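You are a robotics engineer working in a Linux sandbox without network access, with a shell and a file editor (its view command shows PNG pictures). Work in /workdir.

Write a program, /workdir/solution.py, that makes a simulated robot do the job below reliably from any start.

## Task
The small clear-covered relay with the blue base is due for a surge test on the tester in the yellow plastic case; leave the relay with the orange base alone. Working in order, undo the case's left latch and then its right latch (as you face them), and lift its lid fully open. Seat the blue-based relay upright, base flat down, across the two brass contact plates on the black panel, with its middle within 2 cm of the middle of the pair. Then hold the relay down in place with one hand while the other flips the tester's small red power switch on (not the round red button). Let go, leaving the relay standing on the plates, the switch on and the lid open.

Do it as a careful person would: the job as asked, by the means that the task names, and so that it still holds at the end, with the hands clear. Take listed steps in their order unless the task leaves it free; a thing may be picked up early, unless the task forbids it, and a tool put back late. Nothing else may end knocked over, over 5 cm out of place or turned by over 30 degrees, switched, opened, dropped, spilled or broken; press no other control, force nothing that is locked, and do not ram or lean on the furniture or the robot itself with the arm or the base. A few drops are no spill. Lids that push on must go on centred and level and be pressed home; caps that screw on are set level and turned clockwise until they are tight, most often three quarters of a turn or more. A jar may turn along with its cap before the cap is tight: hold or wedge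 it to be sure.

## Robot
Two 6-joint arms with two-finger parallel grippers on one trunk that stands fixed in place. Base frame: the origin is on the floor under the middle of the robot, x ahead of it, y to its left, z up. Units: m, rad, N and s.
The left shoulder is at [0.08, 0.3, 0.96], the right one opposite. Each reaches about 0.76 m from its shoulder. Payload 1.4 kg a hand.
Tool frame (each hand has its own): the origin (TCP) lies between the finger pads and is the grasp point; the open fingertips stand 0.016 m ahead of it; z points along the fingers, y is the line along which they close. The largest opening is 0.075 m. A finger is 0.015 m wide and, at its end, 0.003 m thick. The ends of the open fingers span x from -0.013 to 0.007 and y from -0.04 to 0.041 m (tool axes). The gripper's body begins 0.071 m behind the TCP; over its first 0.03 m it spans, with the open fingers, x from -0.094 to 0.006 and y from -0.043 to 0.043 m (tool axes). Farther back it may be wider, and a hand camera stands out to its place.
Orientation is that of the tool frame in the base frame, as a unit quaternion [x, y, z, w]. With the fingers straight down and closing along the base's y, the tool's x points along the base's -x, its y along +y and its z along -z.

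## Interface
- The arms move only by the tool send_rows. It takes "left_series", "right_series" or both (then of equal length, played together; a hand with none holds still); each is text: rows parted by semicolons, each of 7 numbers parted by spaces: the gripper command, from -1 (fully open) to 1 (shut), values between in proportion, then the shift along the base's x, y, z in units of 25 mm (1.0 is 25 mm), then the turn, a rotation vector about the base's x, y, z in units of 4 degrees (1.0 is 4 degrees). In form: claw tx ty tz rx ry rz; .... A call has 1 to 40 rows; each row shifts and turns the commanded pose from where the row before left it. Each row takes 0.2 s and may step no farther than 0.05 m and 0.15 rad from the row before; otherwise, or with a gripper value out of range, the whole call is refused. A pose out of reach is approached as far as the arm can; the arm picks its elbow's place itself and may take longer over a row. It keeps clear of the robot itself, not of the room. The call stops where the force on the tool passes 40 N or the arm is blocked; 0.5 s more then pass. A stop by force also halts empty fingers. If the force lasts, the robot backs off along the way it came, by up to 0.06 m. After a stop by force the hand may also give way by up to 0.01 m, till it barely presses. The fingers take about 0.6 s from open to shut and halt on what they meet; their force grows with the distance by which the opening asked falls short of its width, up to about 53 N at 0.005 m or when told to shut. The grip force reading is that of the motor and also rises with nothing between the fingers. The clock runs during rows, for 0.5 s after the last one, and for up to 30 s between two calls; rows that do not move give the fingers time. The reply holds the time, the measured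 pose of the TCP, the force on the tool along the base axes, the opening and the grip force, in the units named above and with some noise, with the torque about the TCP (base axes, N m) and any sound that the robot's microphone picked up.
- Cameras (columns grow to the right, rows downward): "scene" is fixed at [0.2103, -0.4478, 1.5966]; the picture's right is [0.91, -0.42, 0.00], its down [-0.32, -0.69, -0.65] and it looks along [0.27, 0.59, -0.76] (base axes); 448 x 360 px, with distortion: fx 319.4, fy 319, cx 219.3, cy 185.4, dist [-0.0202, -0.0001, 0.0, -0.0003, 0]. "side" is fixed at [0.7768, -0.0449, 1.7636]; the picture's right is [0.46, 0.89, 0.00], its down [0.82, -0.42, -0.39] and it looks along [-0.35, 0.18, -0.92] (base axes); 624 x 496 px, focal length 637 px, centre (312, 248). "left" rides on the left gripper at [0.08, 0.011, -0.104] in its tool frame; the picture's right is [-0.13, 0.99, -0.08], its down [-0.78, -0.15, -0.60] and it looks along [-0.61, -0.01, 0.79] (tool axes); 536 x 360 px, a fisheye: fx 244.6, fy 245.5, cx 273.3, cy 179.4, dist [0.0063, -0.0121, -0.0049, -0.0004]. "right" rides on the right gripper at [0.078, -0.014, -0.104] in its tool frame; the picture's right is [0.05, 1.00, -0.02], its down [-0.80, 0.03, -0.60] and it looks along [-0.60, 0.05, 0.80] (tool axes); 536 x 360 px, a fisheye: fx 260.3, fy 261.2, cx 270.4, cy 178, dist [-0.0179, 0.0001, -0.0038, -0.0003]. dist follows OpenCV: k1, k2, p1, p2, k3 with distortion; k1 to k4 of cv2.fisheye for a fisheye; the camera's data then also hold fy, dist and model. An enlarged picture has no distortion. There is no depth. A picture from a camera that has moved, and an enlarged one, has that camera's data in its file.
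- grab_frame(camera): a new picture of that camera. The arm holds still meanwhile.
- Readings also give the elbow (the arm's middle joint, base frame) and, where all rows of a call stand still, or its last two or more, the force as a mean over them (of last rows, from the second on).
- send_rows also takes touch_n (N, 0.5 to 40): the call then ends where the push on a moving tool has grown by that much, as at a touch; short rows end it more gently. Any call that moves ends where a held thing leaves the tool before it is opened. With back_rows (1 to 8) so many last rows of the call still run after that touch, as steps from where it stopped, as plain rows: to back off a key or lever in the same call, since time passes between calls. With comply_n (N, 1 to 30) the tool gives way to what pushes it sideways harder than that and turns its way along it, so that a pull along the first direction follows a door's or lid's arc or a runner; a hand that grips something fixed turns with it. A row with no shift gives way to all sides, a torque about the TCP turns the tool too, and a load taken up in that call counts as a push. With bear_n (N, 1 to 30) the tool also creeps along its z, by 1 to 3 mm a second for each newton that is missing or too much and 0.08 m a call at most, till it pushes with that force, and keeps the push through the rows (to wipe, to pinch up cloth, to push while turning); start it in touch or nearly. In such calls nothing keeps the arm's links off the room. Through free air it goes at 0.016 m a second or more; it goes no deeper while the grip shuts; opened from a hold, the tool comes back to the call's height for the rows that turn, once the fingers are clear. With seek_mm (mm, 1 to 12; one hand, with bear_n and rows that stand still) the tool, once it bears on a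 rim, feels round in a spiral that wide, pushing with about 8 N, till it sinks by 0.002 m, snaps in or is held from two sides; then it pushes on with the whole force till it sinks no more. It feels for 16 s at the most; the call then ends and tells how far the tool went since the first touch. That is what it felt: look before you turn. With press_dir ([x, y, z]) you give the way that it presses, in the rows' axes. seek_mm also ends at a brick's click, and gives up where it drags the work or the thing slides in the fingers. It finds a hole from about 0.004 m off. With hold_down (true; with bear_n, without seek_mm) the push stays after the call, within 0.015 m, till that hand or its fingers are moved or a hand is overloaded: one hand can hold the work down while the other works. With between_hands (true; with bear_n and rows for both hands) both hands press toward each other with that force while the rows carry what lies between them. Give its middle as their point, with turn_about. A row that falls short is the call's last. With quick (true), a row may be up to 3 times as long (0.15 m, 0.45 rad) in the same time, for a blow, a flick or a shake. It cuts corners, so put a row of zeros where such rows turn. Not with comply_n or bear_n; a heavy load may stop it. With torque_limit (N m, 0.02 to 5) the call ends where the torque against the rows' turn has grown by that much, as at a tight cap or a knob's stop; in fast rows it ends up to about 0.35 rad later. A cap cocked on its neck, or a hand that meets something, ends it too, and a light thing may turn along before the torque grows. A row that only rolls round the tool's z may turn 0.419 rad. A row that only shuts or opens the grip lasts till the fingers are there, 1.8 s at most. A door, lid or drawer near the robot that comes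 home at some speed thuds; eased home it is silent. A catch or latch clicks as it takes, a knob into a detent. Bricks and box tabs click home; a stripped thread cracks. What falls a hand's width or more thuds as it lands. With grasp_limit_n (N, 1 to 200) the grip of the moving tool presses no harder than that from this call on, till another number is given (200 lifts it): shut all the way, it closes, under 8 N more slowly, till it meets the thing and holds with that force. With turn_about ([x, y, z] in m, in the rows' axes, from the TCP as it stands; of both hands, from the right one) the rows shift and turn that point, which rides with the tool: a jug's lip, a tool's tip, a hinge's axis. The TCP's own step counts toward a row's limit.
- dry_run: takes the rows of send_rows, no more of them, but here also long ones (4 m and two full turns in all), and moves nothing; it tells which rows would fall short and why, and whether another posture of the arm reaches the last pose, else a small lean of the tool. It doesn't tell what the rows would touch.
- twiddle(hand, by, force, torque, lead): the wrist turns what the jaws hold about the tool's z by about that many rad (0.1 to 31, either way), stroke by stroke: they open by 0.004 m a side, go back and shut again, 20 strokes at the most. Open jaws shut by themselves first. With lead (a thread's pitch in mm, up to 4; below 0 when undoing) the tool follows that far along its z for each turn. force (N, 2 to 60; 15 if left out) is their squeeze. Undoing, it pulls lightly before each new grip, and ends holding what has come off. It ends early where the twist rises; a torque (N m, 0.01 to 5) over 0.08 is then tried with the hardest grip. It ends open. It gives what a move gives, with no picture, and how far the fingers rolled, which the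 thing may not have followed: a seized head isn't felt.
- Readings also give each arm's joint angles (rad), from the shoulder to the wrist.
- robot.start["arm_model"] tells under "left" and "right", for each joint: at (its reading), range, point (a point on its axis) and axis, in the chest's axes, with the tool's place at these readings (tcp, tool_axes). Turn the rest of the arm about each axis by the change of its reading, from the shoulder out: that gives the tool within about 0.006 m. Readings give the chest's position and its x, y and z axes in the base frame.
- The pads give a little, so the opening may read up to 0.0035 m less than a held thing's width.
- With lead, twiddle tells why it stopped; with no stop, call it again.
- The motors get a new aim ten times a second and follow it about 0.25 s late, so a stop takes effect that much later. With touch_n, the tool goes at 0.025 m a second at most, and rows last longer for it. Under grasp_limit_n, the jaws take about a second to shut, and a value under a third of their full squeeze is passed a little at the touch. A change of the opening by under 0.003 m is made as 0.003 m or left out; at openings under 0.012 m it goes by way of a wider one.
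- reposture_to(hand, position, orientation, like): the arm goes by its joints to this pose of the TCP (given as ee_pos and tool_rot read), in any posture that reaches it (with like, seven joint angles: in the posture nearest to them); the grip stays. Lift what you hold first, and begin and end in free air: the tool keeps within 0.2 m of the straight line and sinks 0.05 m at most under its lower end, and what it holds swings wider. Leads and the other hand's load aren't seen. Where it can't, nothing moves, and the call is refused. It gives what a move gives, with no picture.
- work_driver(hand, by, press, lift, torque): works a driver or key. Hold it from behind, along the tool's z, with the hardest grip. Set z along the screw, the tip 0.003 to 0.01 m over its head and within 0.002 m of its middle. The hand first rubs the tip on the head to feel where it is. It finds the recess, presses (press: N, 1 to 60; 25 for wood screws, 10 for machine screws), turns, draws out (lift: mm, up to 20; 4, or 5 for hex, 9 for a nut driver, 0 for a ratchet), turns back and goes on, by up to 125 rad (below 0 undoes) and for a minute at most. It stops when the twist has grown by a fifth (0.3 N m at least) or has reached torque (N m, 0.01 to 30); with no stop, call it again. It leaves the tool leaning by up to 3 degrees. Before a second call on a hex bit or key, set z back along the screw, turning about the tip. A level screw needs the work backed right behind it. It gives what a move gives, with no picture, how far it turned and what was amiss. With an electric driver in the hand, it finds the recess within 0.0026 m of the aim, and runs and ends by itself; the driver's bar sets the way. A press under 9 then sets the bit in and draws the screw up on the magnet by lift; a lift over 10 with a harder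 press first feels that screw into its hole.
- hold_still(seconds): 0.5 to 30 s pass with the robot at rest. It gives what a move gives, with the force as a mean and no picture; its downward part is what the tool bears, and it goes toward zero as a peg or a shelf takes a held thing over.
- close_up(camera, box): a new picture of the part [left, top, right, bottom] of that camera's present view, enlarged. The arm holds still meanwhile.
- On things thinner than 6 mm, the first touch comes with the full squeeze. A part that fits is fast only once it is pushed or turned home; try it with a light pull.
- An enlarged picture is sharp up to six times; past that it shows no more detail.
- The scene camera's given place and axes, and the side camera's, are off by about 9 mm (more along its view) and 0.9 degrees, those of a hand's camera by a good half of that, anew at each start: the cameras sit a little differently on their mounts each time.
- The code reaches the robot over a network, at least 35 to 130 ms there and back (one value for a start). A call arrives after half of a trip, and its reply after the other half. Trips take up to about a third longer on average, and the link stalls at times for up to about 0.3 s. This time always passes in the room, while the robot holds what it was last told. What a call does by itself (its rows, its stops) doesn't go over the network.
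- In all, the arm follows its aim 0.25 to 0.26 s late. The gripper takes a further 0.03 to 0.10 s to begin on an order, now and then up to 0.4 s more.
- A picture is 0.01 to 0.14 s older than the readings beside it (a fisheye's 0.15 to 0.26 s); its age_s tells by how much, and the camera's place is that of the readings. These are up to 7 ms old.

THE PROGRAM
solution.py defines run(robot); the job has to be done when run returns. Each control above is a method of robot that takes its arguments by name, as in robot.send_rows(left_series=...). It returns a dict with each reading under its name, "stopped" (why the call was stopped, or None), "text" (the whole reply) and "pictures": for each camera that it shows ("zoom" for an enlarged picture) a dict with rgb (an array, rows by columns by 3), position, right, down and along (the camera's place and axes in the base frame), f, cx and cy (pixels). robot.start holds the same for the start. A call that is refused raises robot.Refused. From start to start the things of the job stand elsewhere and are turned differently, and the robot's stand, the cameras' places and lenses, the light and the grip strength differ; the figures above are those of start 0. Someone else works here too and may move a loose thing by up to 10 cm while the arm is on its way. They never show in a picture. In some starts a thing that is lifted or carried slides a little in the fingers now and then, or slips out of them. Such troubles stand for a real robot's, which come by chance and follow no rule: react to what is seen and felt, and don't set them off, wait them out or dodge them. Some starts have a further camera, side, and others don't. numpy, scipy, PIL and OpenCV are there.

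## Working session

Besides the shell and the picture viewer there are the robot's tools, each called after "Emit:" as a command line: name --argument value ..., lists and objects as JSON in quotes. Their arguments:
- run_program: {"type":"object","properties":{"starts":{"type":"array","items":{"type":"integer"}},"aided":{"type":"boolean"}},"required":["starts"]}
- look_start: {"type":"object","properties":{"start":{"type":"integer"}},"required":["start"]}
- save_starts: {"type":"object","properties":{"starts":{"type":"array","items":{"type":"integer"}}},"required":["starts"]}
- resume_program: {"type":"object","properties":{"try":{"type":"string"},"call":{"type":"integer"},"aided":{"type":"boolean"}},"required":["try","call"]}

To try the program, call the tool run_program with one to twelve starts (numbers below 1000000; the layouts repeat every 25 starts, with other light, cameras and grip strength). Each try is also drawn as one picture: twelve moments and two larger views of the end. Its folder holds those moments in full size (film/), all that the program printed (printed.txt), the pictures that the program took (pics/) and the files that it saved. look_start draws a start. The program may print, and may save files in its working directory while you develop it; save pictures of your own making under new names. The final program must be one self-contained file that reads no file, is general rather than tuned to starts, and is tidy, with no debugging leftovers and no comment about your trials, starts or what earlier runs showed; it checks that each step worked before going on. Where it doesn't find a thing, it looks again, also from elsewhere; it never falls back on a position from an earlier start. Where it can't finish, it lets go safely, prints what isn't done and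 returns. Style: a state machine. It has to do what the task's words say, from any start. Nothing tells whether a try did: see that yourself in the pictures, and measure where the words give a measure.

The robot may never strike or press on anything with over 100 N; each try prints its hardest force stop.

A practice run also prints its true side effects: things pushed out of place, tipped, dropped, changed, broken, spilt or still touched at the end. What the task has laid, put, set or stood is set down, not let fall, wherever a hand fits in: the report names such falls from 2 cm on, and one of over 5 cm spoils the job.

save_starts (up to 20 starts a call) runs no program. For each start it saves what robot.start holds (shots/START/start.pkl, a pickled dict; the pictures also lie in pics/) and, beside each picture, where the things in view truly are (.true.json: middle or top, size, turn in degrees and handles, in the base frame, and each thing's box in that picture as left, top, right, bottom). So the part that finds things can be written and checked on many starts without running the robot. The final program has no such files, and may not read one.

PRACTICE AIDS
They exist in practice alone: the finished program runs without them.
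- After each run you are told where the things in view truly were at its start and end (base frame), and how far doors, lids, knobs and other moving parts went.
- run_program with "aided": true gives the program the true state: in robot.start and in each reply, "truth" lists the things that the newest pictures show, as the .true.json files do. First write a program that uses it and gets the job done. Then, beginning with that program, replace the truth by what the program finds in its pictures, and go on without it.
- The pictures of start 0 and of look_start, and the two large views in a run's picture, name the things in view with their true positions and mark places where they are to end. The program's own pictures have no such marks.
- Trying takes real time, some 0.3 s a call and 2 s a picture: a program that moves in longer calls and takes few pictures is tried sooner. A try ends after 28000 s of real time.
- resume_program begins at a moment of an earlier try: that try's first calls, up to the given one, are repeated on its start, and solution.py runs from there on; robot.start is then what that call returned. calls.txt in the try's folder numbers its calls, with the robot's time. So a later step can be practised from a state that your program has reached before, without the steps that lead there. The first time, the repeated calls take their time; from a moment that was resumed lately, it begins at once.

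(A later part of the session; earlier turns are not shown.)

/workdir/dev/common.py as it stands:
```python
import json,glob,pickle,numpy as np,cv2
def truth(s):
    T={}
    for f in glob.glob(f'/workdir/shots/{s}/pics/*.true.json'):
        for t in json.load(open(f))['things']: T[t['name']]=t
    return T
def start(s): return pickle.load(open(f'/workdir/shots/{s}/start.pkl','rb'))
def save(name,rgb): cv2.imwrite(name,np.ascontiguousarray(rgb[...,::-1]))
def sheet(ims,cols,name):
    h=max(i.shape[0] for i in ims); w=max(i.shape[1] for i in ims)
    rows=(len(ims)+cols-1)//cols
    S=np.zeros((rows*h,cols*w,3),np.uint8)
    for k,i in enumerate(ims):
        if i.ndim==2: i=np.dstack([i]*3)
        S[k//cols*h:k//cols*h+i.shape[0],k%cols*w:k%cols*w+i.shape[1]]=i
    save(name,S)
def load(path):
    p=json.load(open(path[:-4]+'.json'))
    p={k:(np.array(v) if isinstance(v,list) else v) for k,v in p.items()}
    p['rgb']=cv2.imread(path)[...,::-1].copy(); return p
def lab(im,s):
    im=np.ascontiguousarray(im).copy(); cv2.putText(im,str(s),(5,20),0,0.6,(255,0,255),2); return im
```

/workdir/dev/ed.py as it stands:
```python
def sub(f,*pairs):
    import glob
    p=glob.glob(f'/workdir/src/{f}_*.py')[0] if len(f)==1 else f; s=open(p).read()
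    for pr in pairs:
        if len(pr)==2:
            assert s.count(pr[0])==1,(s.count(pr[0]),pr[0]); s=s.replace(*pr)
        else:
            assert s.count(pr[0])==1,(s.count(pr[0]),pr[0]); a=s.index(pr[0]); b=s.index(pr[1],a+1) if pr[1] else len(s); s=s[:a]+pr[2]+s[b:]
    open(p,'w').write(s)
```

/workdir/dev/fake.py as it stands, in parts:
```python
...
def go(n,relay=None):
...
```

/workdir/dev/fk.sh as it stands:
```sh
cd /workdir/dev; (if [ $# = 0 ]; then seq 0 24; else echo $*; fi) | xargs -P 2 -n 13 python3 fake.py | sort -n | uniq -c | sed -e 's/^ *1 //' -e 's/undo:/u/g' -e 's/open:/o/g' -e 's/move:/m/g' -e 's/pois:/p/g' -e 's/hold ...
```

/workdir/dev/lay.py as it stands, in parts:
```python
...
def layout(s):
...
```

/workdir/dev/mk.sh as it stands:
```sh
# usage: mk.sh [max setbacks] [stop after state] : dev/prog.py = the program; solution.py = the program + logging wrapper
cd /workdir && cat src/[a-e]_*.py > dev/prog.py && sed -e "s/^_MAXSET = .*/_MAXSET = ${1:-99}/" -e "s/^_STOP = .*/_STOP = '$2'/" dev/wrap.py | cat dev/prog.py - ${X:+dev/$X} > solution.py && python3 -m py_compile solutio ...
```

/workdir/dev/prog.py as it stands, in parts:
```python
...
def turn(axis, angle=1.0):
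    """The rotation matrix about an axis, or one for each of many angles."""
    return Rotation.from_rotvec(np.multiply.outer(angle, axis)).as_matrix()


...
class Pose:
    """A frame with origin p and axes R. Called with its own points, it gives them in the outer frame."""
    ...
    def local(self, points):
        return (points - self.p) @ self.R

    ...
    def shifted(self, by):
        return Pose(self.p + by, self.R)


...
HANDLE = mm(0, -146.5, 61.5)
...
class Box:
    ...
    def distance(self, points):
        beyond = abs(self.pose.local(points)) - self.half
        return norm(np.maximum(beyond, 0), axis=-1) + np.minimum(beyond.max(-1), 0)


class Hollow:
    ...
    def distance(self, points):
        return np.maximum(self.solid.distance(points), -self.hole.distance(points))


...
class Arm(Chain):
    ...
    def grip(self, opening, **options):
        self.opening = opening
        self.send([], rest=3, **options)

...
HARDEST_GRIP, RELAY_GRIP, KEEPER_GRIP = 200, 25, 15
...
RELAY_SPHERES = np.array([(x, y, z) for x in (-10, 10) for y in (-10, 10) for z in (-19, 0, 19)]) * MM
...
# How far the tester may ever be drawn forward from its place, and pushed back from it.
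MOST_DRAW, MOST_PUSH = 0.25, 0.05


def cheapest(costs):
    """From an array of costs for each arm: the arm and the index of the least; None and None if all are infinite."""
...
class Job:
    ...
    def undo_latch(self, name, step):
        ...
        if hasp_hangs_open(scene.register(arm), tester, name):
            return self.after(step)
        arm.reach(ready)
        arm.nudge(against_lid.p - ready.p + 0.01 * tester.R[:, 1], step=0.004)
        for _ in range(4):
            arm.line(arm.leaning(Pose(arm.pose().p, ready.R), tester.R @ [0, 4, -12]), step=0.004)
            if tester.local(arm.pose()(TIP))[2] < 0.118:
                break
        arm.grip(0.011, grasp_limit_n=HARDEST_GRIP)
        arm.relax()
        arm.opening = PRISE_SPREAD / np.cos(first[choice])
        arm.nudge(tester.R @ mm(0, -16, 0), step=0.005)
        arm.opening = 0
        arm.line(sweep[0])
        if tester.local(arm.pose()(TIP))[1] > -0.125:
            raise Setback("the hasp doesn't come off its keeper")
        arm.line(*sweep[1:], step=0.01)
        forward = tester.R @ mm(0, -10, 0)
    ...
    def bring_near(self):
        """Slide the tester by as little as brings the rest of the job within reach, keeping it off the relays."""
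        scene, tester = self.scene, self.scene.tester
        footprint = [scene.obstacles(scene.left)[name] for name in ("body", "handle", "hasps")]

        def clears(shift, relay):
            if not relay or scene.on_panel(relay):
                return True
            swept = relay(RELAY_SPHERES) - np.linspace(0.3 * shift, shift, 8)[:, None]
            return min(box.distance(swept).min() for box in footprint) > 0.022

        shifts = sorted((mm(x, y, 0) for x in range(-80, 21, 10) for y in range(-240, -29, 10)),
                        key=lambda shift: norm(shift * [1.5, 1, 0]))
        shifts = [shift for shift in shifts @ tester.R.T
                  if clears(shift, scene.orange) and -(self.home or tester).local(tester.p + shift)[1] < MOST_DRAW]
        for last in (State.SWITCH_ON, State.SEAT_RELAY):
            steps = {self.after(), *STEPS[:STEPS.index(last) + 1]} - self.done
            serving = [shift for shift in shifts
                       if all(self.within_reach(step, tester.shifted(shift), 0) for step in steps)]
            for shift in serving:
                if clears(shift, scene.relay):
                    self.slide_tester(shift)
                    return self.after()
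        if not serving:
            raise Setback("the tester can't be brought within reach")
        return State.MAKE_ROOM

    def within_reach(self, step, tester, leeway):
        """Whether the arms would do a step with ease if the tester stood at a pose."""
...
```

```bash
cd /workdir; cp -r src src_bak040; cd dev; python3 - <<'E'
from ed import sub
sub('e',
("""        arm.grip(0.011, grasp_limit_n=HARDEST_GRIP)
""","""        for opening in (0.0035, 0.007, 0.011):
            arm.grip(opening, grasp_limit_n=HARDEST_GRIP)
"""),
("""        def clears(shift, relay):
""","""        def drawn(shift):
            R = turn(Z, TURN_PER_SIDE_PULL * shift @ tester.R[:, 0]) @ tester.R
            return Pose(tester(HANDLE) + shift - R @ HANDLE, R)

        def clears(shift, relay):
"""),
("""            swept = relay(RELAY_SPHERES) - np.linspace(0.3 * shift, shift, 8)[:, None]
            return min(box.distance(swept).min() for box in footprint) > 0.022
""","""            swept = np.vstack([drawn(part).local(relay(RELAY_SPHERES)) for part in np.linspace(0.3 * shift, shift, 8)])
            return min(box.distance(tester(swept)).min() for box in footprint) > 0.02
"""),
("""            serving = [shift for shift in shifts
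                       if all(self.within_reach(step, tester.shifted(shift), 0) for step in steps)]
""","""            serving = [shift for shift in shifts if all(self.within_reach(step, drawn(shift), 0) for step in steps)]
"""),
("""MOST_DRAW, MOST_PUSH = 0.25, 0.05
""","""MOST_DRAW, MOST_PUSH = 0.25, 0.05
# How much the tester turns (rad per m) as its handle is drawn to one side.
TURN_PER_SIDE_PULL = 1.7
"""))
E
sh mk.sh 8; awk 'length>120' prog.py;  OMP_NUM_THREADS=1 sh fk.sh
```

```text
0 uL-10/25 uR0/40 oL0/60(e0.87) [-10 -40] sL0/40 mR-0/50 mR-10/50 mL-10/50 mL-40/50 pL0/50 hR13/65(e0.89) Vl el42 az-32 d260 [10 39] sL0/40 4s 121
1 uR0/25 uR0/40 oL-15/60 [0 -70] sR0/40 mR20/50 mR-17/50 pL-5/50 hR3/55 Vl el41 az-69 d260 [0 70] sR0/40 3s 115
2 uR0/30 uR0/40 oL-5/60 [-10 -70] sR0/40 mR27/50 mR-8/50 pL0/50 hR8/55 Vl el42 az-65 d260 [10 70] sR0/40 3s 115
3 uR0/25 uR0/25 oR0/55 mR-260/40 mR-10/40 [-30 -110] sR0/35 pL-20/50 hR8/20 Vr el41 az34 d260 [30 110] sR0/35 2s 119
4 uR0/25 uR0/25 oR0/55 mR-76/45 mR-8/45 [-30 -90] sR0/30 pL-20/50 hR8/20 Vr el42 az32 d260 [30 90] sR0/30 2s 117
5 uL-10/25 uR0/40(e0.98) oL0/60(e0.97) [-30 -60] sR0/40 mR-23/55 mR-1/55(e0.72) pL0/50 hR1/60(e0.96) Vl el41 az-52 d260 [30 60] sR0/40 3s 115
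6 uL-10/25 uL-20/40(e0.93) oL0/60 mL-53/45 mL-94/45 [-80 -190] sL0/40 pR-10/50 hL-76/20 Vl el51 az-77 d285 [80 190] sL0/25 2s 129
7 uR0/25 uR0/25 oR0/55 mR-33/40 mR23/40 [-40 -130] sR0/25 pL-20/50 hR3/20 Vr el40 az32 d285 [40 130] sR-5/25 3s 121
8 uR0/45 uR0/30 oL0/60 mL-35/50 mL-65/50(e0.99) pL0/50 hR-4/60 Vl el40 az-55 d260 3s 91
9 uR0/25 uR0/25 oL-15/60 mR-18/50 mR-7/50(e0.95) pL0/50 hR7/55 Vl el41 az-69 d260 3s 91
10 uR0/25 mR9/35 mR-100/35 uR0/30 oL-10/60 [-10 -40] sR0/40 mR-10/50 mR-10/50 pL0/50 hR2/55 Vl el40 az-57 d260 [10 39] sR0/40 4s 121
11 uR0/25 uR0/25 oR0/55 mR-9/35 mR10/35 [-40 -80] sR0/25 pL-25/50 hR-6/20 Vr el43 az23 d260 [40 80] sR-10/25 2s 117
12 uR0/35 uR0/40 oL0/60 mL-47/50 mL-63/50(e0.92) pL0/50 hR-1/65(e0.76) Vl el40 az-61 d260 2s 91
13 uR0/30 uR0/30 oL-10/60 [-20 -40] sR0/40 mR-26/50 mR-7/50(e0.98) pL0/50 hR-3/55 Vl el40 az-55 d260 [18 36] sR0/40 3s 111
14 uR0/25 uR0/25 oR0/55 mR-81/50 mR-2/50 [-10 -100] sR0/40 pL-10/50 hR15/20 Vr el43 az40 d260 [10 99] sR0/40 3s 117
15 uL-20/25 uR0/25 oL0/60(e0.94) mR-242/50 mR11/50(e0.99) pL0/50 hR15/50 Vl el33 az-32 d260 3s 91
16 uL-10/25 uR0/25 oL0/60(e0.95) [10 -30] sR0/40 mR-18/50 mR15/50 pL0/50 hR10/55 Vl el40 az-35 d260 [-10  30] sR0/40 3s 111
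17 uR0/25 uR0/25 [0 -30] sR0/40 oR0/55 mR-20/45 mR-17/45 pL-15/45 hR-8/45 Vl el41 az-72 d285 [0 30] sR0/40 3s 111
18 uR-0/40 uR-0/40(e0.77) oL-10/60 [-70 -50] sR-0/40 mL-37/55 mL-87/55(e0.93) pL0/50 hR5/65 Vl el41 az-53 d260 [70 50] sR-0/40 2s 117
19 uR0/45(e0.94) uR0/45 oL-5/60(e0.93) [-40 -80] sR0/40 mL-113/50 mL-50/50 pL0/50 hR1/60 Vl el42 az-48 d260 [40 80] sR0/40 3s 117
20 uR0/25 uR0/25 oR0/55 mR85/30 mR21/30 [-10 -90] sR0/25 pL-15/50 hR3/25 Vr el43 az34 d260 [10 90] sR-5/25 2s 117
21 uR0/25 uR0/25 oR0/55 mR-65/40 mR-53/40 [-70 -160] sR-10/25 pL-20/50 hR-7/20 Vr el40 az24 d285 [70 160] sR-10/25 2s 125
22 uL-10/25 uR0/25 oL0/60 mL-30/45 mL-51/45 pL0/50 hR10/55 Vl el42 az-39 d260 3s 91
23 uR0/35 uR0/45 oL0/60 mL-121/50 mL-66/50(e0.97) pL0/50 hR7/75(e0.47) Vl el42 az-61 d260 3s 91
24 uR0/45 uR0/30(e0.90) oL0/60 [-20 -30] sR0/25 mL-33/50 mL-65/50 pL0/50 hR-4/60 Vl el40 az-55 d260 [20 30] sR0/40 3s 111
```

```bash
cd /workdir/dev; cat > t46.py <<'E'
import fake,sys,numpy as np
from lay import layout
for n in map(int,sys.argv[1:]):
    for d in ((.018,0),(-.018,0),(0,.018),(0,-.018)):
        def lay(n):
            T,O,C=layout(n); D=np.r_[d,0]
            T={k:dict(v,centre=np.array(v['centre'])+D) if 'centre' in v else v for k,v in T.items()}
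            return T,O+D,C
        fake.layout=lay; fake.go(n)
E
(OMP_NUM_THREADS=1 python3 t46.py 6 21 0 7 & OMP_NUM_THREADS=1 python3 t46.py 18 19 5 10; wait) | sort -n | sed -e 's/undo:/u/g' -e 's/open:/o/g' -e 's/move:/m/g' -e 's/pois:/p/g' -e 's/hold:/h/g' -e 's/slid:/s/g' -e 's/\[ */[/g'
```

```text
0 uL-10/25 uR0/35 oL0/60 [0 -30] sL0/40 mL-90/50 mL-40/50 pL0/50 hR13/65(e0.99) Vl el42 az-33 d260 [0 30] sL0/40 3s 111
0 uL-10/25 uR0/35(e0.94) oL0/60(e0.85) [-20 -40] sL0/40 mL-90/55 mL-20/55 pL0/50 hR12/65(e0.95) Vl el42 az-33 d260 [18 36] sL0/40 3s 111
0 uL-10/25 uR0/40(e0.91) oL-10/60(e0.76) [-10 -60] sL0/40 mR-0/55 mR-50/55 mL-50/50 mL-40/50 pL0/50 hR13/65(e0.95) Vl el42 az-33 d260 [10 59] sL0/40 3s 123
0 uL-10/25 uR0/40(e0.98) oL0/60(e0.88) [0 -50] sL0/40 mL-0/55(e0.82) mL-60/55(e0.86) pL0/50 hR14/65(e0.93) Vl el42 az-32 d260 [0 50] sL0/40 3s 113
5 uL-10/25 uR0/40 oL0/60 [-20 -40] sR0/40 mL-113/55(e0.96) mL-61/55(e0.93) pL0/50 hR0/65 Vl el41 az-51 d285 [18 36] sR0/40 3s 111
5 uL-10/25 uR0/45 oL-5/60(e0.88) [-40 -70] sR0/40 mR-23/40 mR19/40 mL-71/50 mL-61/50 pL0/50 hR1/65 Vl el41 az-51 d260 [40 69] sR0/40 3s 125
5 uL-10/25 uR0/45 oL0/60 [-20 -60] sR0/40 mL-113/50(e0.71) mL-61/50(e0.72) pL0/50 hR1/65 Vl el41 az-50 d260 [19 57] sR0/40 3s 113
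5 uR0/45 uR0/40 oL-5/60 [-30 -70] sR0/40 mR-23/55 mR-1/55(e0.97) pL0/50 hR-1/60 Vl el41 az-55 d260 [30 70] sR0/40 3s 115
6 uL-10/25 uL-20/30(e0.89) oL0/60 mL-53/40 mL-94/40 [-70 -190] sL0/40 pR-10/50 hL-75/15 Vl el51 az-76 d285 [69 188] sL0/30 2s 127
6 uL-10/25 uL-20/40(e0.92) oL0/60 mL-53/40 mL-94/40 [-70 -180] sL0/40 pR-15/50 hL-78/25 Vl el51 az-80 d285 [70 180] sL0/25 2s 127
6 uL-10/25 uL-20/40(e0.93) oL0/60 mL-53/45 mL-94/45 [-80 -210] sL0/40 pR-25/50 hL-86/30 Vl el41 az254 d260 [78 206] sL0/25 2s 129
6 uL-10/25 uL-20/45(e0.84) oL0/60 mL-53/45 mL-94/45 [-80 -200] sL0/40 pR-15/50 hL-88/20 Vl el41 az250 d260 [80 200] sL0/25 2s 129
7 uR0/25 uR0/25 oR0/55 mR-33/40 mR23/40 [-30 -150] sR0/25 pL-20/50 hR3/20 Vr el40 az32 d285 [30 150] sR-5/25 3s 123
7 uR0/25 uR0/25 oR0/55 mR-33/40 mR23/40 [-40 -120] sR0/25 pL-20/50 hR3/20 Vr el40 az32 d285 [40 120] sR-5/25 3s 121
7 uR0/25 uR0/25 oR0/55 mR-33/40 mR23/40 [-40 -150] sR0/25 pL-20/50 hR1/20 Vr el40 az31 d285 [40 150] sR-10/25 3s 123
7 uR0/25 uR0/25 oR0/60 mR-33/40 mR23/40 [-40 -110] sR0/25 pL-20/50 hR6/20 Vr el40 az33 d285 [40 110] sR0/25 3s 119
10 uR0/25 mR9/35 mR-100/35 uR0/25 oL-5/60 [0 -30] sR0/40 mR-10/50 mR-10/50 pL0/50 hR2/55 Vl el40 az-57 d260 [0 30] sR0/40 4s 121
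10 uR0/25 mR9/35 mR-100/35 uR0/30 oL-15/60 [0 -40] sR0/40 mR-10/50 mR-10/50 pL0/50 hR9/55 Vl el40 az-59 d285 [0 40] sR0/40 4s 121
10 uR0/30 mR9/35 mR-100/35 uR0/30 oL-10/60 [0 -50] sR0/40 mR-10/50 mR0/50 pL0/50 hR2/55 Vl el40 az-56 d260 [0 50] sR0/40 4s 123
10 uR0/30 mR9/35 mR-90/35 uR0/35 oL-15/60(e0.93) [0 -60] sR0/40 mR0/50 mR-10/50 pL0/50 hR0/55 Vl el40 az-58 d285 [0 60] sR0/40 4s 123
18 uR-0/40 uR-0/40(e0.83) oL-10/60 [-80 -50] sR-0/40 mR-37/60 mR-7/60 pL0/50 hR5/60 Vl el41 az-54 d260 [80 50] sR-0/40 3s 117
18 uR-0/40 uR-0/40(e0.98) oL-5/60 [-40 -60] sR-0/40 mR53/55 mR-7/55(e0.93) pL0/50 hR4/60 Vl el41 az-57 d260 [40 60] sR-0/40 3s 115
18 uR0/45 uR-0/40(e0.69) oL-5/60 [-60 -50] sR-0/40 mL-37/50 mL-67/50 pL0/50 hR6/65 Vl el41 az-52 d260 [60 50] sR-0/40 3s 115
18 uR0/45 uR-10/40(e0.73) oL-15/60(e0.99) mR-37/45 mR-77/45 [-80 -70] sR0/35 mL-77/50 mL-87/55 pL0/50 hR5/65 Vl el41 az-54 d260 [80 70] sR-0/40 3s 129
19 uL-10/25 uR0/45 oL-10/60(e0.82) [-60 -80] sR0/40 mL-113/50 mL-70/50 pL0/50 hR2/60 Vl el42 az-46 d260 [60 80] sR0/40 3s 117
19 uL-10/25 uR0/45 oL-5/60(e0.96) [-30 -80] sR0/40 mL-113/50 mL-40/50 pL0/50 hR1/60 Vl el42 az-47 d260 [28 75] sR0/40 3s 115
19 uR0/45 uR0/40 oL-10/60(e0.98) [-20 -100] sR0/40 mR-23/50 mR-0/50 pL0/50 hR-2/55 Vl el32 az-53 d260 [20 98] sR0/40 3s 117
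19 uR0/45 uR0/40 oL0/60 [-30 -60] sR0/40 mL-113/50 mL-70/50 pL0/50 hR1/60 Vl el42 az-48 d260 [30 60] sR0/40 3s 115
21 uR0/25 uR0/25 oR0/55 mR-65/35 mR-43/35 [-70 -140] sR-10/25 pL-20/50 hR-8/20 Vr el40 az23 d285 [70 140] sR-10/25 2s 123
21 uR0/25 uR0/25 oR0/55 mR-65/40 mR-33/40 [-70 -170] sR-5/25 pL-25/50 hR-7/20 Vr el40 az24 d260 [69 166] sR-10/25 2s 125
21 uR0/25 uR0/25 oR0/55 mR-65/40 mR-43/40 [-80 -170] sR-10/25 pL-25/50 hR-9/15 Vr el40 az23 d285 [80 170] sR-10/25 2s 127
21 uR0/25 uR0/25 oR0/55 mR-65/40 mR-53/40 [-60 -140] sR0/25 pL-20/50 hR-6/20 Vr el40 az24 d285 [60 140] sR-10/25 2s 123
```

Emit:
run_program --starts '[161,202,171,18,19,0,6,149]' --aided true

```text
start 161: the program ran to its end; ended at 344 s after 171 calls; force stops 0; side effects: none; picture: runs/041_start161/film.png
truly, at the start (base frame, m): surge counter tester left latch middle [0.462, -0.277, 0.865], turned to 0.0 degrees (shut 0.0, open 168.0); surge counter tester right latch middle [0.428, -0.473, 0.865], turned to 0.0 degrees (shut 0.0, open 168.0); surge counter tester lid middle [0.567, -0.396, 0.891], turned to -0.0 degrees (shut 0.0, open 105.0); 24 volt relay middle [0.328, -0.508, 0.788], turned -19.0 degrees; 110 volt relay middle [0.328, -0.596, 0.788], turned -174.0 degrees; flat black case right latch middle [0.587, 0.417, 0.883], turned to 0.0 degrees (shut 0.0, open 168.0); deep black case left latch middle [0.253, -0.745, 0.98], turned to 0.0 degrees (shut 0.0, open 168.0); deep black case left handle middle [0.439, -0.686, 0.863], turned to -0.0 degrees (shut 0.0, open 90.0); flat black case handle middle [0.598, 0.601, 0.8], turned to -0.0 degrees (shut 0.0, open 90.0); surge counter tester middle [0.545, -0.392, 0.809], turned -100.0 degrees
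truly, at the end (base frame, m): surge counter tester left latch middle [0.456, -0.275, 0.79], turned to 168.0 degrees (shut 0.0, open 168.0); surge counter tester right latch middle [0.419, -0.469, 0.79], turned to 168.0 degrees (shut 0.0, open 168.0); surge counter tester lid middle [0.733, -0.429, 0.961], turned to 105.0 degrees (shut 0.0, open 105.0); 24 volt relay middle [0.564, -0.468, 0.872], turned -38.0 degrees; counter tester contact pad top [0.549, -0.47, 0.843], turned -101.0 degrees; surge counter tester power switch middle [0.552, -0.292, 0.855], turned to 18.0 degrees (shut -18.0, open 18.0); surge counter tester fire button middle [0.527, -0.348, 0.847], slid to -0.0 (shut 0.0, open 0.004); surge counter tester middle [0.542, -0.392, 0.809], turned -101.0 degrees; 110 volt relay middle [0.328, -0.596, 0.788], turned -174.0 degrees; deep black case left latch middle [0.253, -0.745, 0.98], turned to 0.0 degrees (shut 0.0, open 168.0); deep black case left handle middle [0.439, -0.686, 0.863], turned to -0.0 degrees (shut 0.0, open 90.0); flat black case right latch middle [0.587, 0.417, 0.883], turned to 0.0 degrees (shut 0.0, open 168.0)
truly, parts that move: surge counter tester left latch turns from 0 (shut) to 168 (open) degrees: 0 at the start, 0 to 168 on the way, 168 at the end; surge counter tester right latch turns from 0 (shut) to 168 (open) degrees: 0 at the start, 0 to 168 on the way, 168 at the end; surge counter tester lid turns from 0 (shut) to 105 (open) degrees: -0 at the start, -0 to 105 on the way, 105 at the end; flat black case right latch turns from 0 (shut) to 168 (open) degrees: 0 at the start, 0 to 0 on the way, 0 at the end; deep black case left latch turns from 0 (shut) to 168 (open) degrees: 0 at the start, 0 to 0 on the way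, 0 at the end; deep black case left handle turns from 0 (shut) to 90 (open) degrees: -0 at the start, -0 to -0 on the way, -0 at the end; flat black case handle turns from 0 (shut) to 90 (open) degrees: -0 at the start, -0 to -0 on the way, -0 at the end; surge counter tester power switch turns from -18 (shut) to 18 (open) degrees: -18 at the start, -18 to 18 on the way, 18 at the end
calls 172 cpu 86

start 202: the program ran to its end; ended at 340 s after 168 calls; force stops 0; side effects: none; picture: runs/041_start202/film.png
truly, at the start (base frame, m): surge counter tester left latch middle [0.488, 0.073, 0.851], turned to 0.0 degrees (shut 0.0, open 168.0); surge counter tester right latch middle [0.61, -0.083, 0.851], turned to 0.0 degrees (shut 0.0, open 168.0); surge counter tester lid middle [0.646, 0.071, 0.877], turned to -0.0 degrees (shut 0.0, open 105.0); 24 volt relay middle [0.4, -0.076, 0.774], turned -115.0 degrees; 110 volt relay middle [0.518, -0.223, 0.774], turned -141.0 degrees; deep black case left latch middle [0.534, -0.389, 0.966], turned to 0.0 degrees (shut 0.0, open 168.0); surge counter tester middle [0.629, 0.057, 0.795], turned -52.0 degrees; deep black case left handle middle [0.66, -0.24, 0.849], turned to -0.0 degrees (shut 0.0, open 90.0)
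truly, at the end (base frame, m): surge counter tester left latch middle [0.485, 0.07, 0.775], turned to 168.0 degrees (shut 0.0, open 168.0); surge counter tester right latch middle [0.607, -0.085, 0.775], turned to 168.0 degrees (shut 0.0, open 168.0); surge counter tester lid middle [0.783, 0.179, 0.947], turned to 105.0 degrees (shut 0.0, open 105.0); 24 volt relay middle [0.693, 0.013, 0.858], turned -140.0 degrees; counter tester contact pad top [0.694, 0.013, 0.829], turned -52.0 degrees; surge counter tester power switch middle [0.561, 0.131, 0.84], turned to 18.0 degrees (shut -18.0, open 18.0); deep black case left latch middle [0.534, -0.389, 0.966], turned to 0.0 degrees (shut 0.0, open 168.0); 110 volt relay middle [0.518, -0.223, 0.774], turned -141.0 degrees; surge counter tester fire button middle [0.587, 0.076, 0.832], slid to -0.0 (shut 0.0, open 0.004)
truly, parts that move: surge counter tester left latch turns from 0 (shut) to 168 (open) degrees: 0 at the start, 0 to 168 on the way, 168 at the end; surge counter tester right latch turns from 0 (shut) to 168 (open) degrees: 0 at the start, 0 to 168 on the way, 168 at the end; surge counter tester lid turns from 0 (shut) to 105 (open) degrees: -0 at the start, -0 to 105 on the way, 105 at the end; deep black case left latch turns from 0 (shut) to 168 (open) degrees: 0 at the start, 0 to 0 on the way, 0 at the end; deep black case left handle turns from 0 (shut) to 90 (open) degrees: -0 at the start, -0 to -0 on the way, -0 at the end; deep black case lid turns from 0 (shut) to 100 (open) degrees: -0 at the start, -0 to -0 on the way, -0 at the end; surge counter tester power switch turns from -18 (shut) to 18 (open) degrees: -18 at the start, -18 to 18 on the way, 18 at the end; surge counter tester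 fire button slides from 0 (shut) to 4 (open) mm: -0 at the start, -0 to -0 on the way, -0 at the end
calls 169 cpu 89

start 171: the program ran to its end; ended at 381 s after 186 calls; force stops 0; side effects: none; picture: runs/041_start171/film.png
truly, at the start (base frame, m): surge counter tester left latch middle [0.462, -0.365, 0.854], turned to 0.0 degrees (shut 0.0, open 168.0); surge counter tester right latch middle [0.403, -0.554, 0.854], turned to 0.0 degrees (shut 0.0, open 168.0); surge counter tester lid middle [0.55, -0.496, 0.88], turned to -0.0 degrees (shut 0.0, open 105.0); 24 volt relay middle [0.306, -0.549, 0.777], turned 8.0 degrees; 110 volt relay middle [0.282, -0.61, 0.777], turned 175.0 degrees; deep black case left latch middle [0.179, -0.742, 0.969], turned to 0.0 degrees (shut 0.0, open 168.0); flat black case right latch middle [0.671, 0.261, 0.872], turned to 0.0 degrees (shut 0.0, open 168.0); deep black case left handle middle [0.373, -0.72, 0.852], turned to -0.0 degrees (shut 0.0, open 90.0); flat black case handle middle [0.717, 0.44, 0.789], turned to -0.0 degrees (shut 0.0, open 90.0); surge counter tester middle [0.529, -0.49, 0.798], turned -107.0 degrees; deep black case middle [0.287, -0.945, 0.855], turned -111.0 degrees; deep black case lid middle [0.287, -0.945, 1.016], turned to -0.0 degrees (shut 0.0, open 100.0)
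truly, at the end (base frame, m): surge counter tester left latch middle [0.462, -0.359, 0.778], turned to 168.0 degrees (shut 0.0, open 168.0); surge counter tester right latch middle [0.386, -0.542, 0.778], turned to 168.0 degrees (shut 0.0, open 168.0); surge counter tester lid middle [0.702, -0.566, 0.949], turned to 105.0 degrees (shut 0.0, open 105.0); 24 volt relay middle [0.525, -0.56, 0.861], turned 48.0 degrees; counter tester contact pad top [0.514, -0.569, 0.832], turned -112.0 degrees; surge counter tester power switch middle [0.552, -0.396, 0.843], turned to 18.0 degrees (shut -18.0, open 18.0); surge counter tester fire button middle [0.516, -0.446, 0.835], slid to -0.0 (shut 0.0, open 0.004); 110 volt relay middle [0.282, -0.61, 0.777], turned 175.0 degrees; deep black case left latch middle [0.179, -0.742, 0.969], turned to 0.0 degrees (shut 0.0, open 168.0); surge counter tester middle [0.522, -0.492, 0.798], turned -112.0 degrees; deep black case left handle middle [0.373, -0.72, 0.852], turned to -0.0 degrees (shut 0.0, open 90.0)
truly, parts that move: surge counter tester left latch turns from 0 (shut) to 168 (open) degrees: 0 at the start, 0 to 168 on the way, 168 at the end; surge counter tester right latch turns from 0 (shut) to 168 (open) degrees: 0 at the start, 0 to 168 on the way, 168 at the end; surge counter tester lid turns from 0 (shut) to 105 (open) degrees: -0 at the start, -0 to 105 on the way, 105 at the end; deep black case left latch turns from 0 (shut) to 168 (open) degrees: 0 at the start, 0 to 0 on the way, 0 at the end; flat black case right latch turns from 0 (shut) to 168 (open) degrees: 0 at the start, 0 to 0 on the way, 0 at the end; deep black case left handle turns from 0 (shut) to 90 (open) degrees: -0 at the start, -0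 to -0 on the way, -0 at the end; flat black case handle turns from 0 (shut) to 90 (open) degrees: -0 at the start, -0 to -0 on the way, -0 at the end; deep black case lid turns from 0 (shut) to 100 (open) degrees: -0 at the start, -0 to -0 on the way, -0 at the end
calls 187 cpu 86

start 18: the program ran to its end; ended at 350 s after 176 calls; force stops 0; side effects: none; picture: runs/041_start18/film.png
truly, at the start (base frame, m): surge counter tester left latch middle [0.518, 0.105, 0.862], turned to 0.0 degrees (shut 0.0, open 168.0); surge counter tester right latch middle [0.637, -0.053, 0.862], turned to 0.0 degrees (shut 0.0, open 168.0); surge counter tester lid middle [0.676, 0.1, 0.888], turned to -0.0 degrees (shut 0.0, open 105.0); 24 volt relay middle [0.536, -0.108, 0.785], turned -90.0 degrees; 110 volt relay middle [0.612, -0.205, 0.785], turned -136.0 degrees; deep black case left latch middle [0.645, -0.369, 0.977], turned to 0.0 degrees (shut 0.0, open 168.0); surge counter tester middle [0.659, 0.087, 0.806], turned -53.0 degrees; deep black case left handle middle [0.755, -0.208, 0.86], turned to -0.0 degrees (shut 0.0, open 90.0)
truly, at the end (base frame, m): surge counter tester left latch middle [0.51, 0.104, 0.786], turned to 168.0 degrees (shut 0.0, open 168.0); surge counter tester right latch middle [0.627, -0.056, 0.786], turned to 168.0 degrees (shut 0.0, open 168.0); surge counter tester lid middle [0.811, 0.202, 0.958], turned to 105.0 degrees (shut 0.0, open 105.0); 24 volt relay middle [0.722, 0.039, 0.869], turned -84.0 degrees; counter tester contact pad top [0.716, 0.039, 0.84], turned -54.0 degrees; surge counter tester power switch middle [0.588, 0.162, 0.851], turned to 18.0 degrees (shut -18.0, open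 18.0); surge counter tester fire button middle [0.612, 0.106, 0.843], slid to -0.0 (shut 0.0, open 0.004); deep black case left latch middle [0.645, -0.369, 0.977], turned to 0.0 degrees (shut 0.0, open 168.0); 110 volt relay middle [0.612, -0.205, 0.785], turned -136.0 degrees
truly, parts that move: surge counter tester left latch turns from 0 (shut) to 168 (open) degrees: 0 at the start, 0 to 168 on the way, 168 at the end; surge counter tester right latch turns from 0 (shut) to 168 (open) degrees: 0 at the start, 0 to 168 on the way, 168 at the end; surge counter tester lid turns from 0 (shut) to 105 (open) degrees: -0 at the start, -0 to 105 on the way, 105 at the end; deep black case left latch turns from 0 (shut) to 168 (open) degrees: 0 at the start, 0 to 0 on the way, 0 at the end; deep black case left handle turns from 0 (shut) to 90 (open) degrees: -0 at the start, -0 to -0 on the way, -0 at the end; deep black case lid turns from 0 (shut) to 100 (open) degrees: -0 at the start, -0 to -0 on the way, -0 at the end; surge counter tester power switch turns from -18 (shut) to 18 (open) degrees: -18 at the start, -18 to 18 on the way, 18 at the end; surge counter tester fire button slides from 0 (shut) to 4 (open) mm: -0 at the start, -0 to -0 on the way, -0 at the end
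calls 177 cpu 92

start 19: the program ran to its end; ended at 437 s after 210 calls; force stops 0; side effects: none; picture: runs/041_start19/film.png
truly, at the start (base frame, m): surge counter tester left latch middle [0.526, 0.135, 0.847], turned to 0.0 degrees (shut 0.0, open 168.0); surge counter tester right latch middle [0.626, -0.036, 0.847], turned to 0.0 degrees (shut 0.0, open 168.0); surge counter tester lid middle [0.682, 0.111, 0.873], turned to -0.0 degrees (shut 0.0, open 105.0); 24 volt relay middle [0.455, -0.142, 0.77], turned 7.0 degrees; 110 volt relay middle [0.613, -0.195, 0.77], turned -135.0 degrees; deep black case left latch middle [0.649, -0.358, 0.962], turned to 0.0 degrees (shut 0.0, open 168.0); surge counter tester middle [0.664, 0.1, 0.791], turned -60.0 degrees; deep black case left handle middle [0.756, -0.195, 0.845], turned to -0.0 degrees (shut 0.0, open 90.0); flat black case right latch middle [0.161, 0.631, 0.865], turned to 0.0 degrees (shut 0.0, open 168.0)
truly, at the end (base frame, m): surge counter tester left latch middle [0.527, 0.135, 0.771], turned to 168.0 degrees (shut 0.0, open 168.0); surge counter tester right latch middle [0.621, -0.039, 0.771], turned to 168.0 degrees (shut 0.0, open 168.0); surge counter tester lid middle [0.839, 0.192, 0.943], turned to 105.0 degrees (shut 0.0, open 105.0); 24 volt relay middle [0.722, 0.044, 0.854], turned 63.0 degrees; counter tester contact pad top [0.723, 0.044, 0.825], turned -62.0 degrees; surge counter tester power switch middle [0.612, 0.183, 0.836], turned to 18.0 degrees (shut -18.0, open 18.0); surge counter tester fire button middle [0.628, 0.123, 0.828], slid to -0.0 (shut 0.0, open 0.004); deep black case left latch middle [0.649, -0.358, 0.962],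 turned to 0.0 degrees (shut 0.0, open 168.0)
truly, parts that move: surge counter tester left latch turns from 0 (shut) to 168 (open) degrees: 0 at the start, 0 to 168 on the way, 168 at the end; surge counter tester right latch turns from 0 (shut) to 168 (open) degrees: 0 at the start, 0 to 168 on the way, 168 at the end; surge counter tester lid turns from 0 (shut) to 105 (open) degrees: -0 at the start, -0 to 105 on the way, 105 at the end; deep black case left latch turns from 0 (shut) to 168 (open) degrees: 0 at the start, 0 to 0 on the way, 0 at the end; deep black case left handle turns from 0 (shut) to 90 (open) degrees: -0 at the start, -0 to -0 on the way, -0 at the end; flat black case right latch turns from 0 (shut) to 168 (open) degrees: 0 at the start, 0 to 0 on the way, 0 at the end; surge counter tester power switch turns from -18 (shut) to 18 (open) degrees: -18 at the start, -18 to 18 on the way, 18 at the end; surge counter tester fire button slides from 0 (shut) to 4 (open) mm: -0 at the start, -0 to -0 on the way, -0 at the end
calls 211 cpu 130

start 0: the program ran to its end; ended at 475 s after 229 calls; force stops 0; side effects: none; picture: runs/041_start0/film.png
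truly, at the start (base frame, m): surge counter tester left latch middle [0.521, 0.219, 0.86], turned to 0.0 degrees (shut 0.0, open 168.0); surge counter tester right latch middle [0.59, 0.034, 0.86], turned to 0.0 degrees (shut 0.0, open 168.0); surge counter tester lid middle [0.671, 0.17, 0.886], turned to -0.0 degrees (shut 0.0, open 105.0); 24 volt relay middle [0.526, -0.088, 0.783], turned -70.0 degrees; 110 volt relay middle [0.639, -0.147, 0.783], turned -128.0 degrees; deep black case left latch middle [0.694, -0.305, 0.975], turned to 0.0 degrees (shut 0.0, open 168.0); surge counter tester middle [0.651, 0.162, 0.804], turned -70.0 degrees; deep black case left handle middle [0.782, -0.131, 0.858], turned to -0.0 degrees (shut 0.0, open 90.0)
truly, at the end (base frame, m): surge counter tester left latch middle [0.508, 0.218, 0.784], turned to 168.0 degrees (shut 0.0, open 168.0); surge counter tester right latch middle [0.58, 0.033, 0.784], turned to 168.0 degrees (shut 0.0, open 168.0); surge counter tester lid middle [0.825, 0.235, 0.955], turned to 105.0 degrees (shut 0.0, open 105.0); 24 volt relay middle [0.693, 0.103, 0.867], turned -18.0 degrees; counter tester contact pad top [0.691, 0.102, 0.838], turned -69.0 degrees; surge counter tester power switch middle [0.598, 0.254, 0.849], turned to 18.0 degrees (shut -18.0, open 18.0); surge counter tester fire button middle [0.607, 0.193, 0.841], slid to -0.0 (shut 0.0, open 0.004); deep black case left latch middle [0.694, -0.305, 0.975], turned to 0.0 degrees (shut 0.0, open 168.0)
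truly, parts that move: surge counter tester left latch turns from 0 (shut) to 168 (open) degrees: 0 at the start, 0 to 168 on the way, 168 at the end; surge counter tester right latch turns from 0 (shut) to 168 (open) degrees: 0 at the start, 0 to 168 on the way, 168 at the end; surge counter tester lid turns from 0 (shut) to 105 (open) degrees: -0 at the start, -0 to 105 on the way, 105 at the end; deep black case left latch turns from 0 (shut) to 168 (open) degrees: 0 at the start, 0 to 0 on the way, 0 at the end; deep black case left handle turns from 0 (shut) to 90 (open) degrees: -0 at the start, -0 to -0 on the way, -0 at the end; surge counter tester power switch turns from -18 (shut) to 18 (open) degrees: -18 at the start, -18 to 18 on the way, 18 at the end; surge counter tester fire button slides from 0 (shut) to 4 (open) mm: -0 at the start, -0 to -0 on the way, -0 at the end
The lid's swing ended early: the left arm was stopped: stopped in row 32 (left hand): the held thing left the tool; the commanded pose is now the measured one.
The lid's swing ended early: the left arm was stopped: stopped in row 35 (left hand): the held thing left the tool; the commanded pose is now the measured one.
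calls 230 cpu 141

start 6: the program ran to its end; ended at 394 s after 179 calls; force stops 0; side effects: none; picture: runs/041_start6/film.png
truly, at the start (base frame, m): surge counter tester left latch middle [0.343, 0.481, 0.864], turned to 0.0 degrees (shut 0.0, open 168.0); surge counter tester right latch middle [0.541, 0.495, 0.864], turned to 0.0 degrees (shut 0.0, open 168.0); surge counter tester lid middle [0.434, 0.611, 0.89], turned to -0.0 degrees (shut 0.0, open 105.0); 24 volt relay middle [0.498, 0.283, 0.787], turned 41.0 degrees; surge counter tester middle [0.435, 0.589, 0.808], turned 4.0 degrees
truly, at the end (base frame, m): surge counter tester left latch middle [0.344, 0.469, 0.79], turned to 157.0 degrees (shut 0.0, open 168.0); surge counter tester right latch middle [0.542, 0.476, 0.789], turned to 164.3 degrees (shut 0.0, open 168.0); surge counter tester lid middle [0.439, 0.778, 0.96], turned to 105.0 degrees (shut 0.0, open 105.0); 24 volt relay middle [0.521, 0.612, 0.871], turned -3.0 degrees; counter tester contact pad top [0.517, 0.607, 0.842], turned 1.0 degrees; surge counter tester power switch middle [0.342, 0.573, 0.853], turned to 18.0 degrees (shut -18.0, open 18.0); surge counter tester fire button middle [0.402, 0.56, 0.845], slid to -0.0 (shut 0.0, open 0.004); surge counter tester middle [0.442, 0.584, 0.808], turned 1.0 degrees
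truly, parts that move: surge counter tester left latch turns from 0 (shut) to 168 (open) degrees: 0 at the start, 0 to 168 on the way, 157 at the end; surge counter tester right latch turns from 0 (shut) to 168 (open) degrees: 0 at the start, 0 to 168 on the way, 164.3 at the end; surge counter tester lid turns from 0 (shut) to 105 (open) degrees: -0 at the start, -0 to 105 on the way, 105 at the end; deep black case left handle turns from 0 (shut) to 90 (open) degrees: -0 at the start, -0 to -0 on the way, -0 at the end; deep black case left latch turns from 0 (shut) to 168 (open) degrees: 0 at the start, 0 to 0 on the way, 0 at the end; deep black case lid turns from 0 (shut) to 100 (open) degrees: -0 at the start, -0 to -0 on the way, -0 at the end; surge counter tester power switch turns from -18 (shut) to 18 (open) degrees: -18 at the start, -18 to 18 on the way, 18 at the end; surge counter tester fire button slides from 0 (shut) to 4 (open) mm: -0 at the start, -0 to -0 on the way, -0 at the end
calls 180 cpu 94

start 149: the program ran to its end; ended at 330 s after 156 calls; force stops 0; side effects: none; picture: runs/041_start149/film.png
truly, at the start (base frame, m): surge counter tester left latch middle [0.469, 0.12, 0.86], turned to 0.0 degrees (shut 0.0, open 168.0); surge counter tester right latch middle [0.583, -0.042, 0.86], turned to 0.0 degrees (shut 0.0, open 168.0); surge counter tester lid middle [0.626, 0.11, 0.885], turned to -0.0 degrees (shut 0.0, open 105.0); 24 volt relay middle [0.408, -0.02, 0.782], turned 2.0 degrees; deep black case left latch middle [0.6, -0.325, 0.975], turned to 0.0 degrees (shut 0.0, open 168.0); 110 volt relay middle [0.553, -0.164, 0.782], turned -131.0 degrees; surge counter tester middle [0.609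, 0.098, 0.803], turned -55.0 degrees; deep black case left handle middle [0.696, -0.154, 0.858], turned to -0.0 degrees (shut 0.0, open 90.0); deep black case middle [0.829, -0.356, 0.861], turned -57.0 degrees
truly, at the end (base frame, m): surge counter tester left latch middle [0.448, 0.114, 0.784], turned to 168.0 degrees (shut 0.0, open 168.0); surge counter tester right latch middle [0.558, -0.05, 0.784], turned to 168.0 degrees (shut 0.0, open 168.0); surge counter tester lid middle [0.753, 0.199, 0.955], turned to 105.0 degrees (shut 0.0, open 105.0); 24 volt relay middle [0.655, 0.042, 0.866], turned -31.0 degrees; counter tester contact pad top [0.651, 0.041, 0.837], turned -56.0 degrees; surge counter tester power switch middle [0.528, 0.169, 0.849], turned to 18.0 degrees (shut -18.0, open 18.0); surge counter tester fire button middle [0.55, 0.112, 0.841], slid to -0.0 (shut 0.0, open 0.004); deep black case left latch middle [0.6, -0.325, 0.975], turned to 0.0 degrees (shut 0.0, open 168.0); 110 volt relay middle [0.553, -0.164, 0.782], turned -131.0 degrees; surge counter tester middle [0.591, 0.091, 0.803], turned -56.0 degrees
truly, parts that move: surge counter tester left latch turns from 0 (shut) to 168 (open) degrees: 0 at the start, 0 to 168 on the way, 168 at the end; surge counter tester right latch turns from 0 (shut) to 168 (open) degrees: 0 at the start, 0 to 168 on the way, 168 at the end; surge counter tester lid turns from 0 (shut) to 105 (open) degrees: -0 at the start, -0 to 105 on the way, 105 at the end; deep black case left latch turns from 0 (shut) to 168 (open) degrees: 0 at the start, 0 to 0 on the way, 0 at the end; deep black case left handle turns from 0 (shut) to 90 (open) degrees: -0 at the start, -0 to -0 on the way, -0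 at the end; deep black case lid turns from 0 (shut) to 100 (open) degrees: -0 at the start, -0 to -0 on the way, -0 at the end; surge counter tester power switch turns from -18 (shut) to 18 (open) degrees: -18 at the start, -18 to 18 on the way, 18 at the end; surge counter tester fire button slides from 0 (shut) to 4 (open) mm: -0 at the start, -0 to -0 on the way, -0 at the end
calls 157 cpu 112
```

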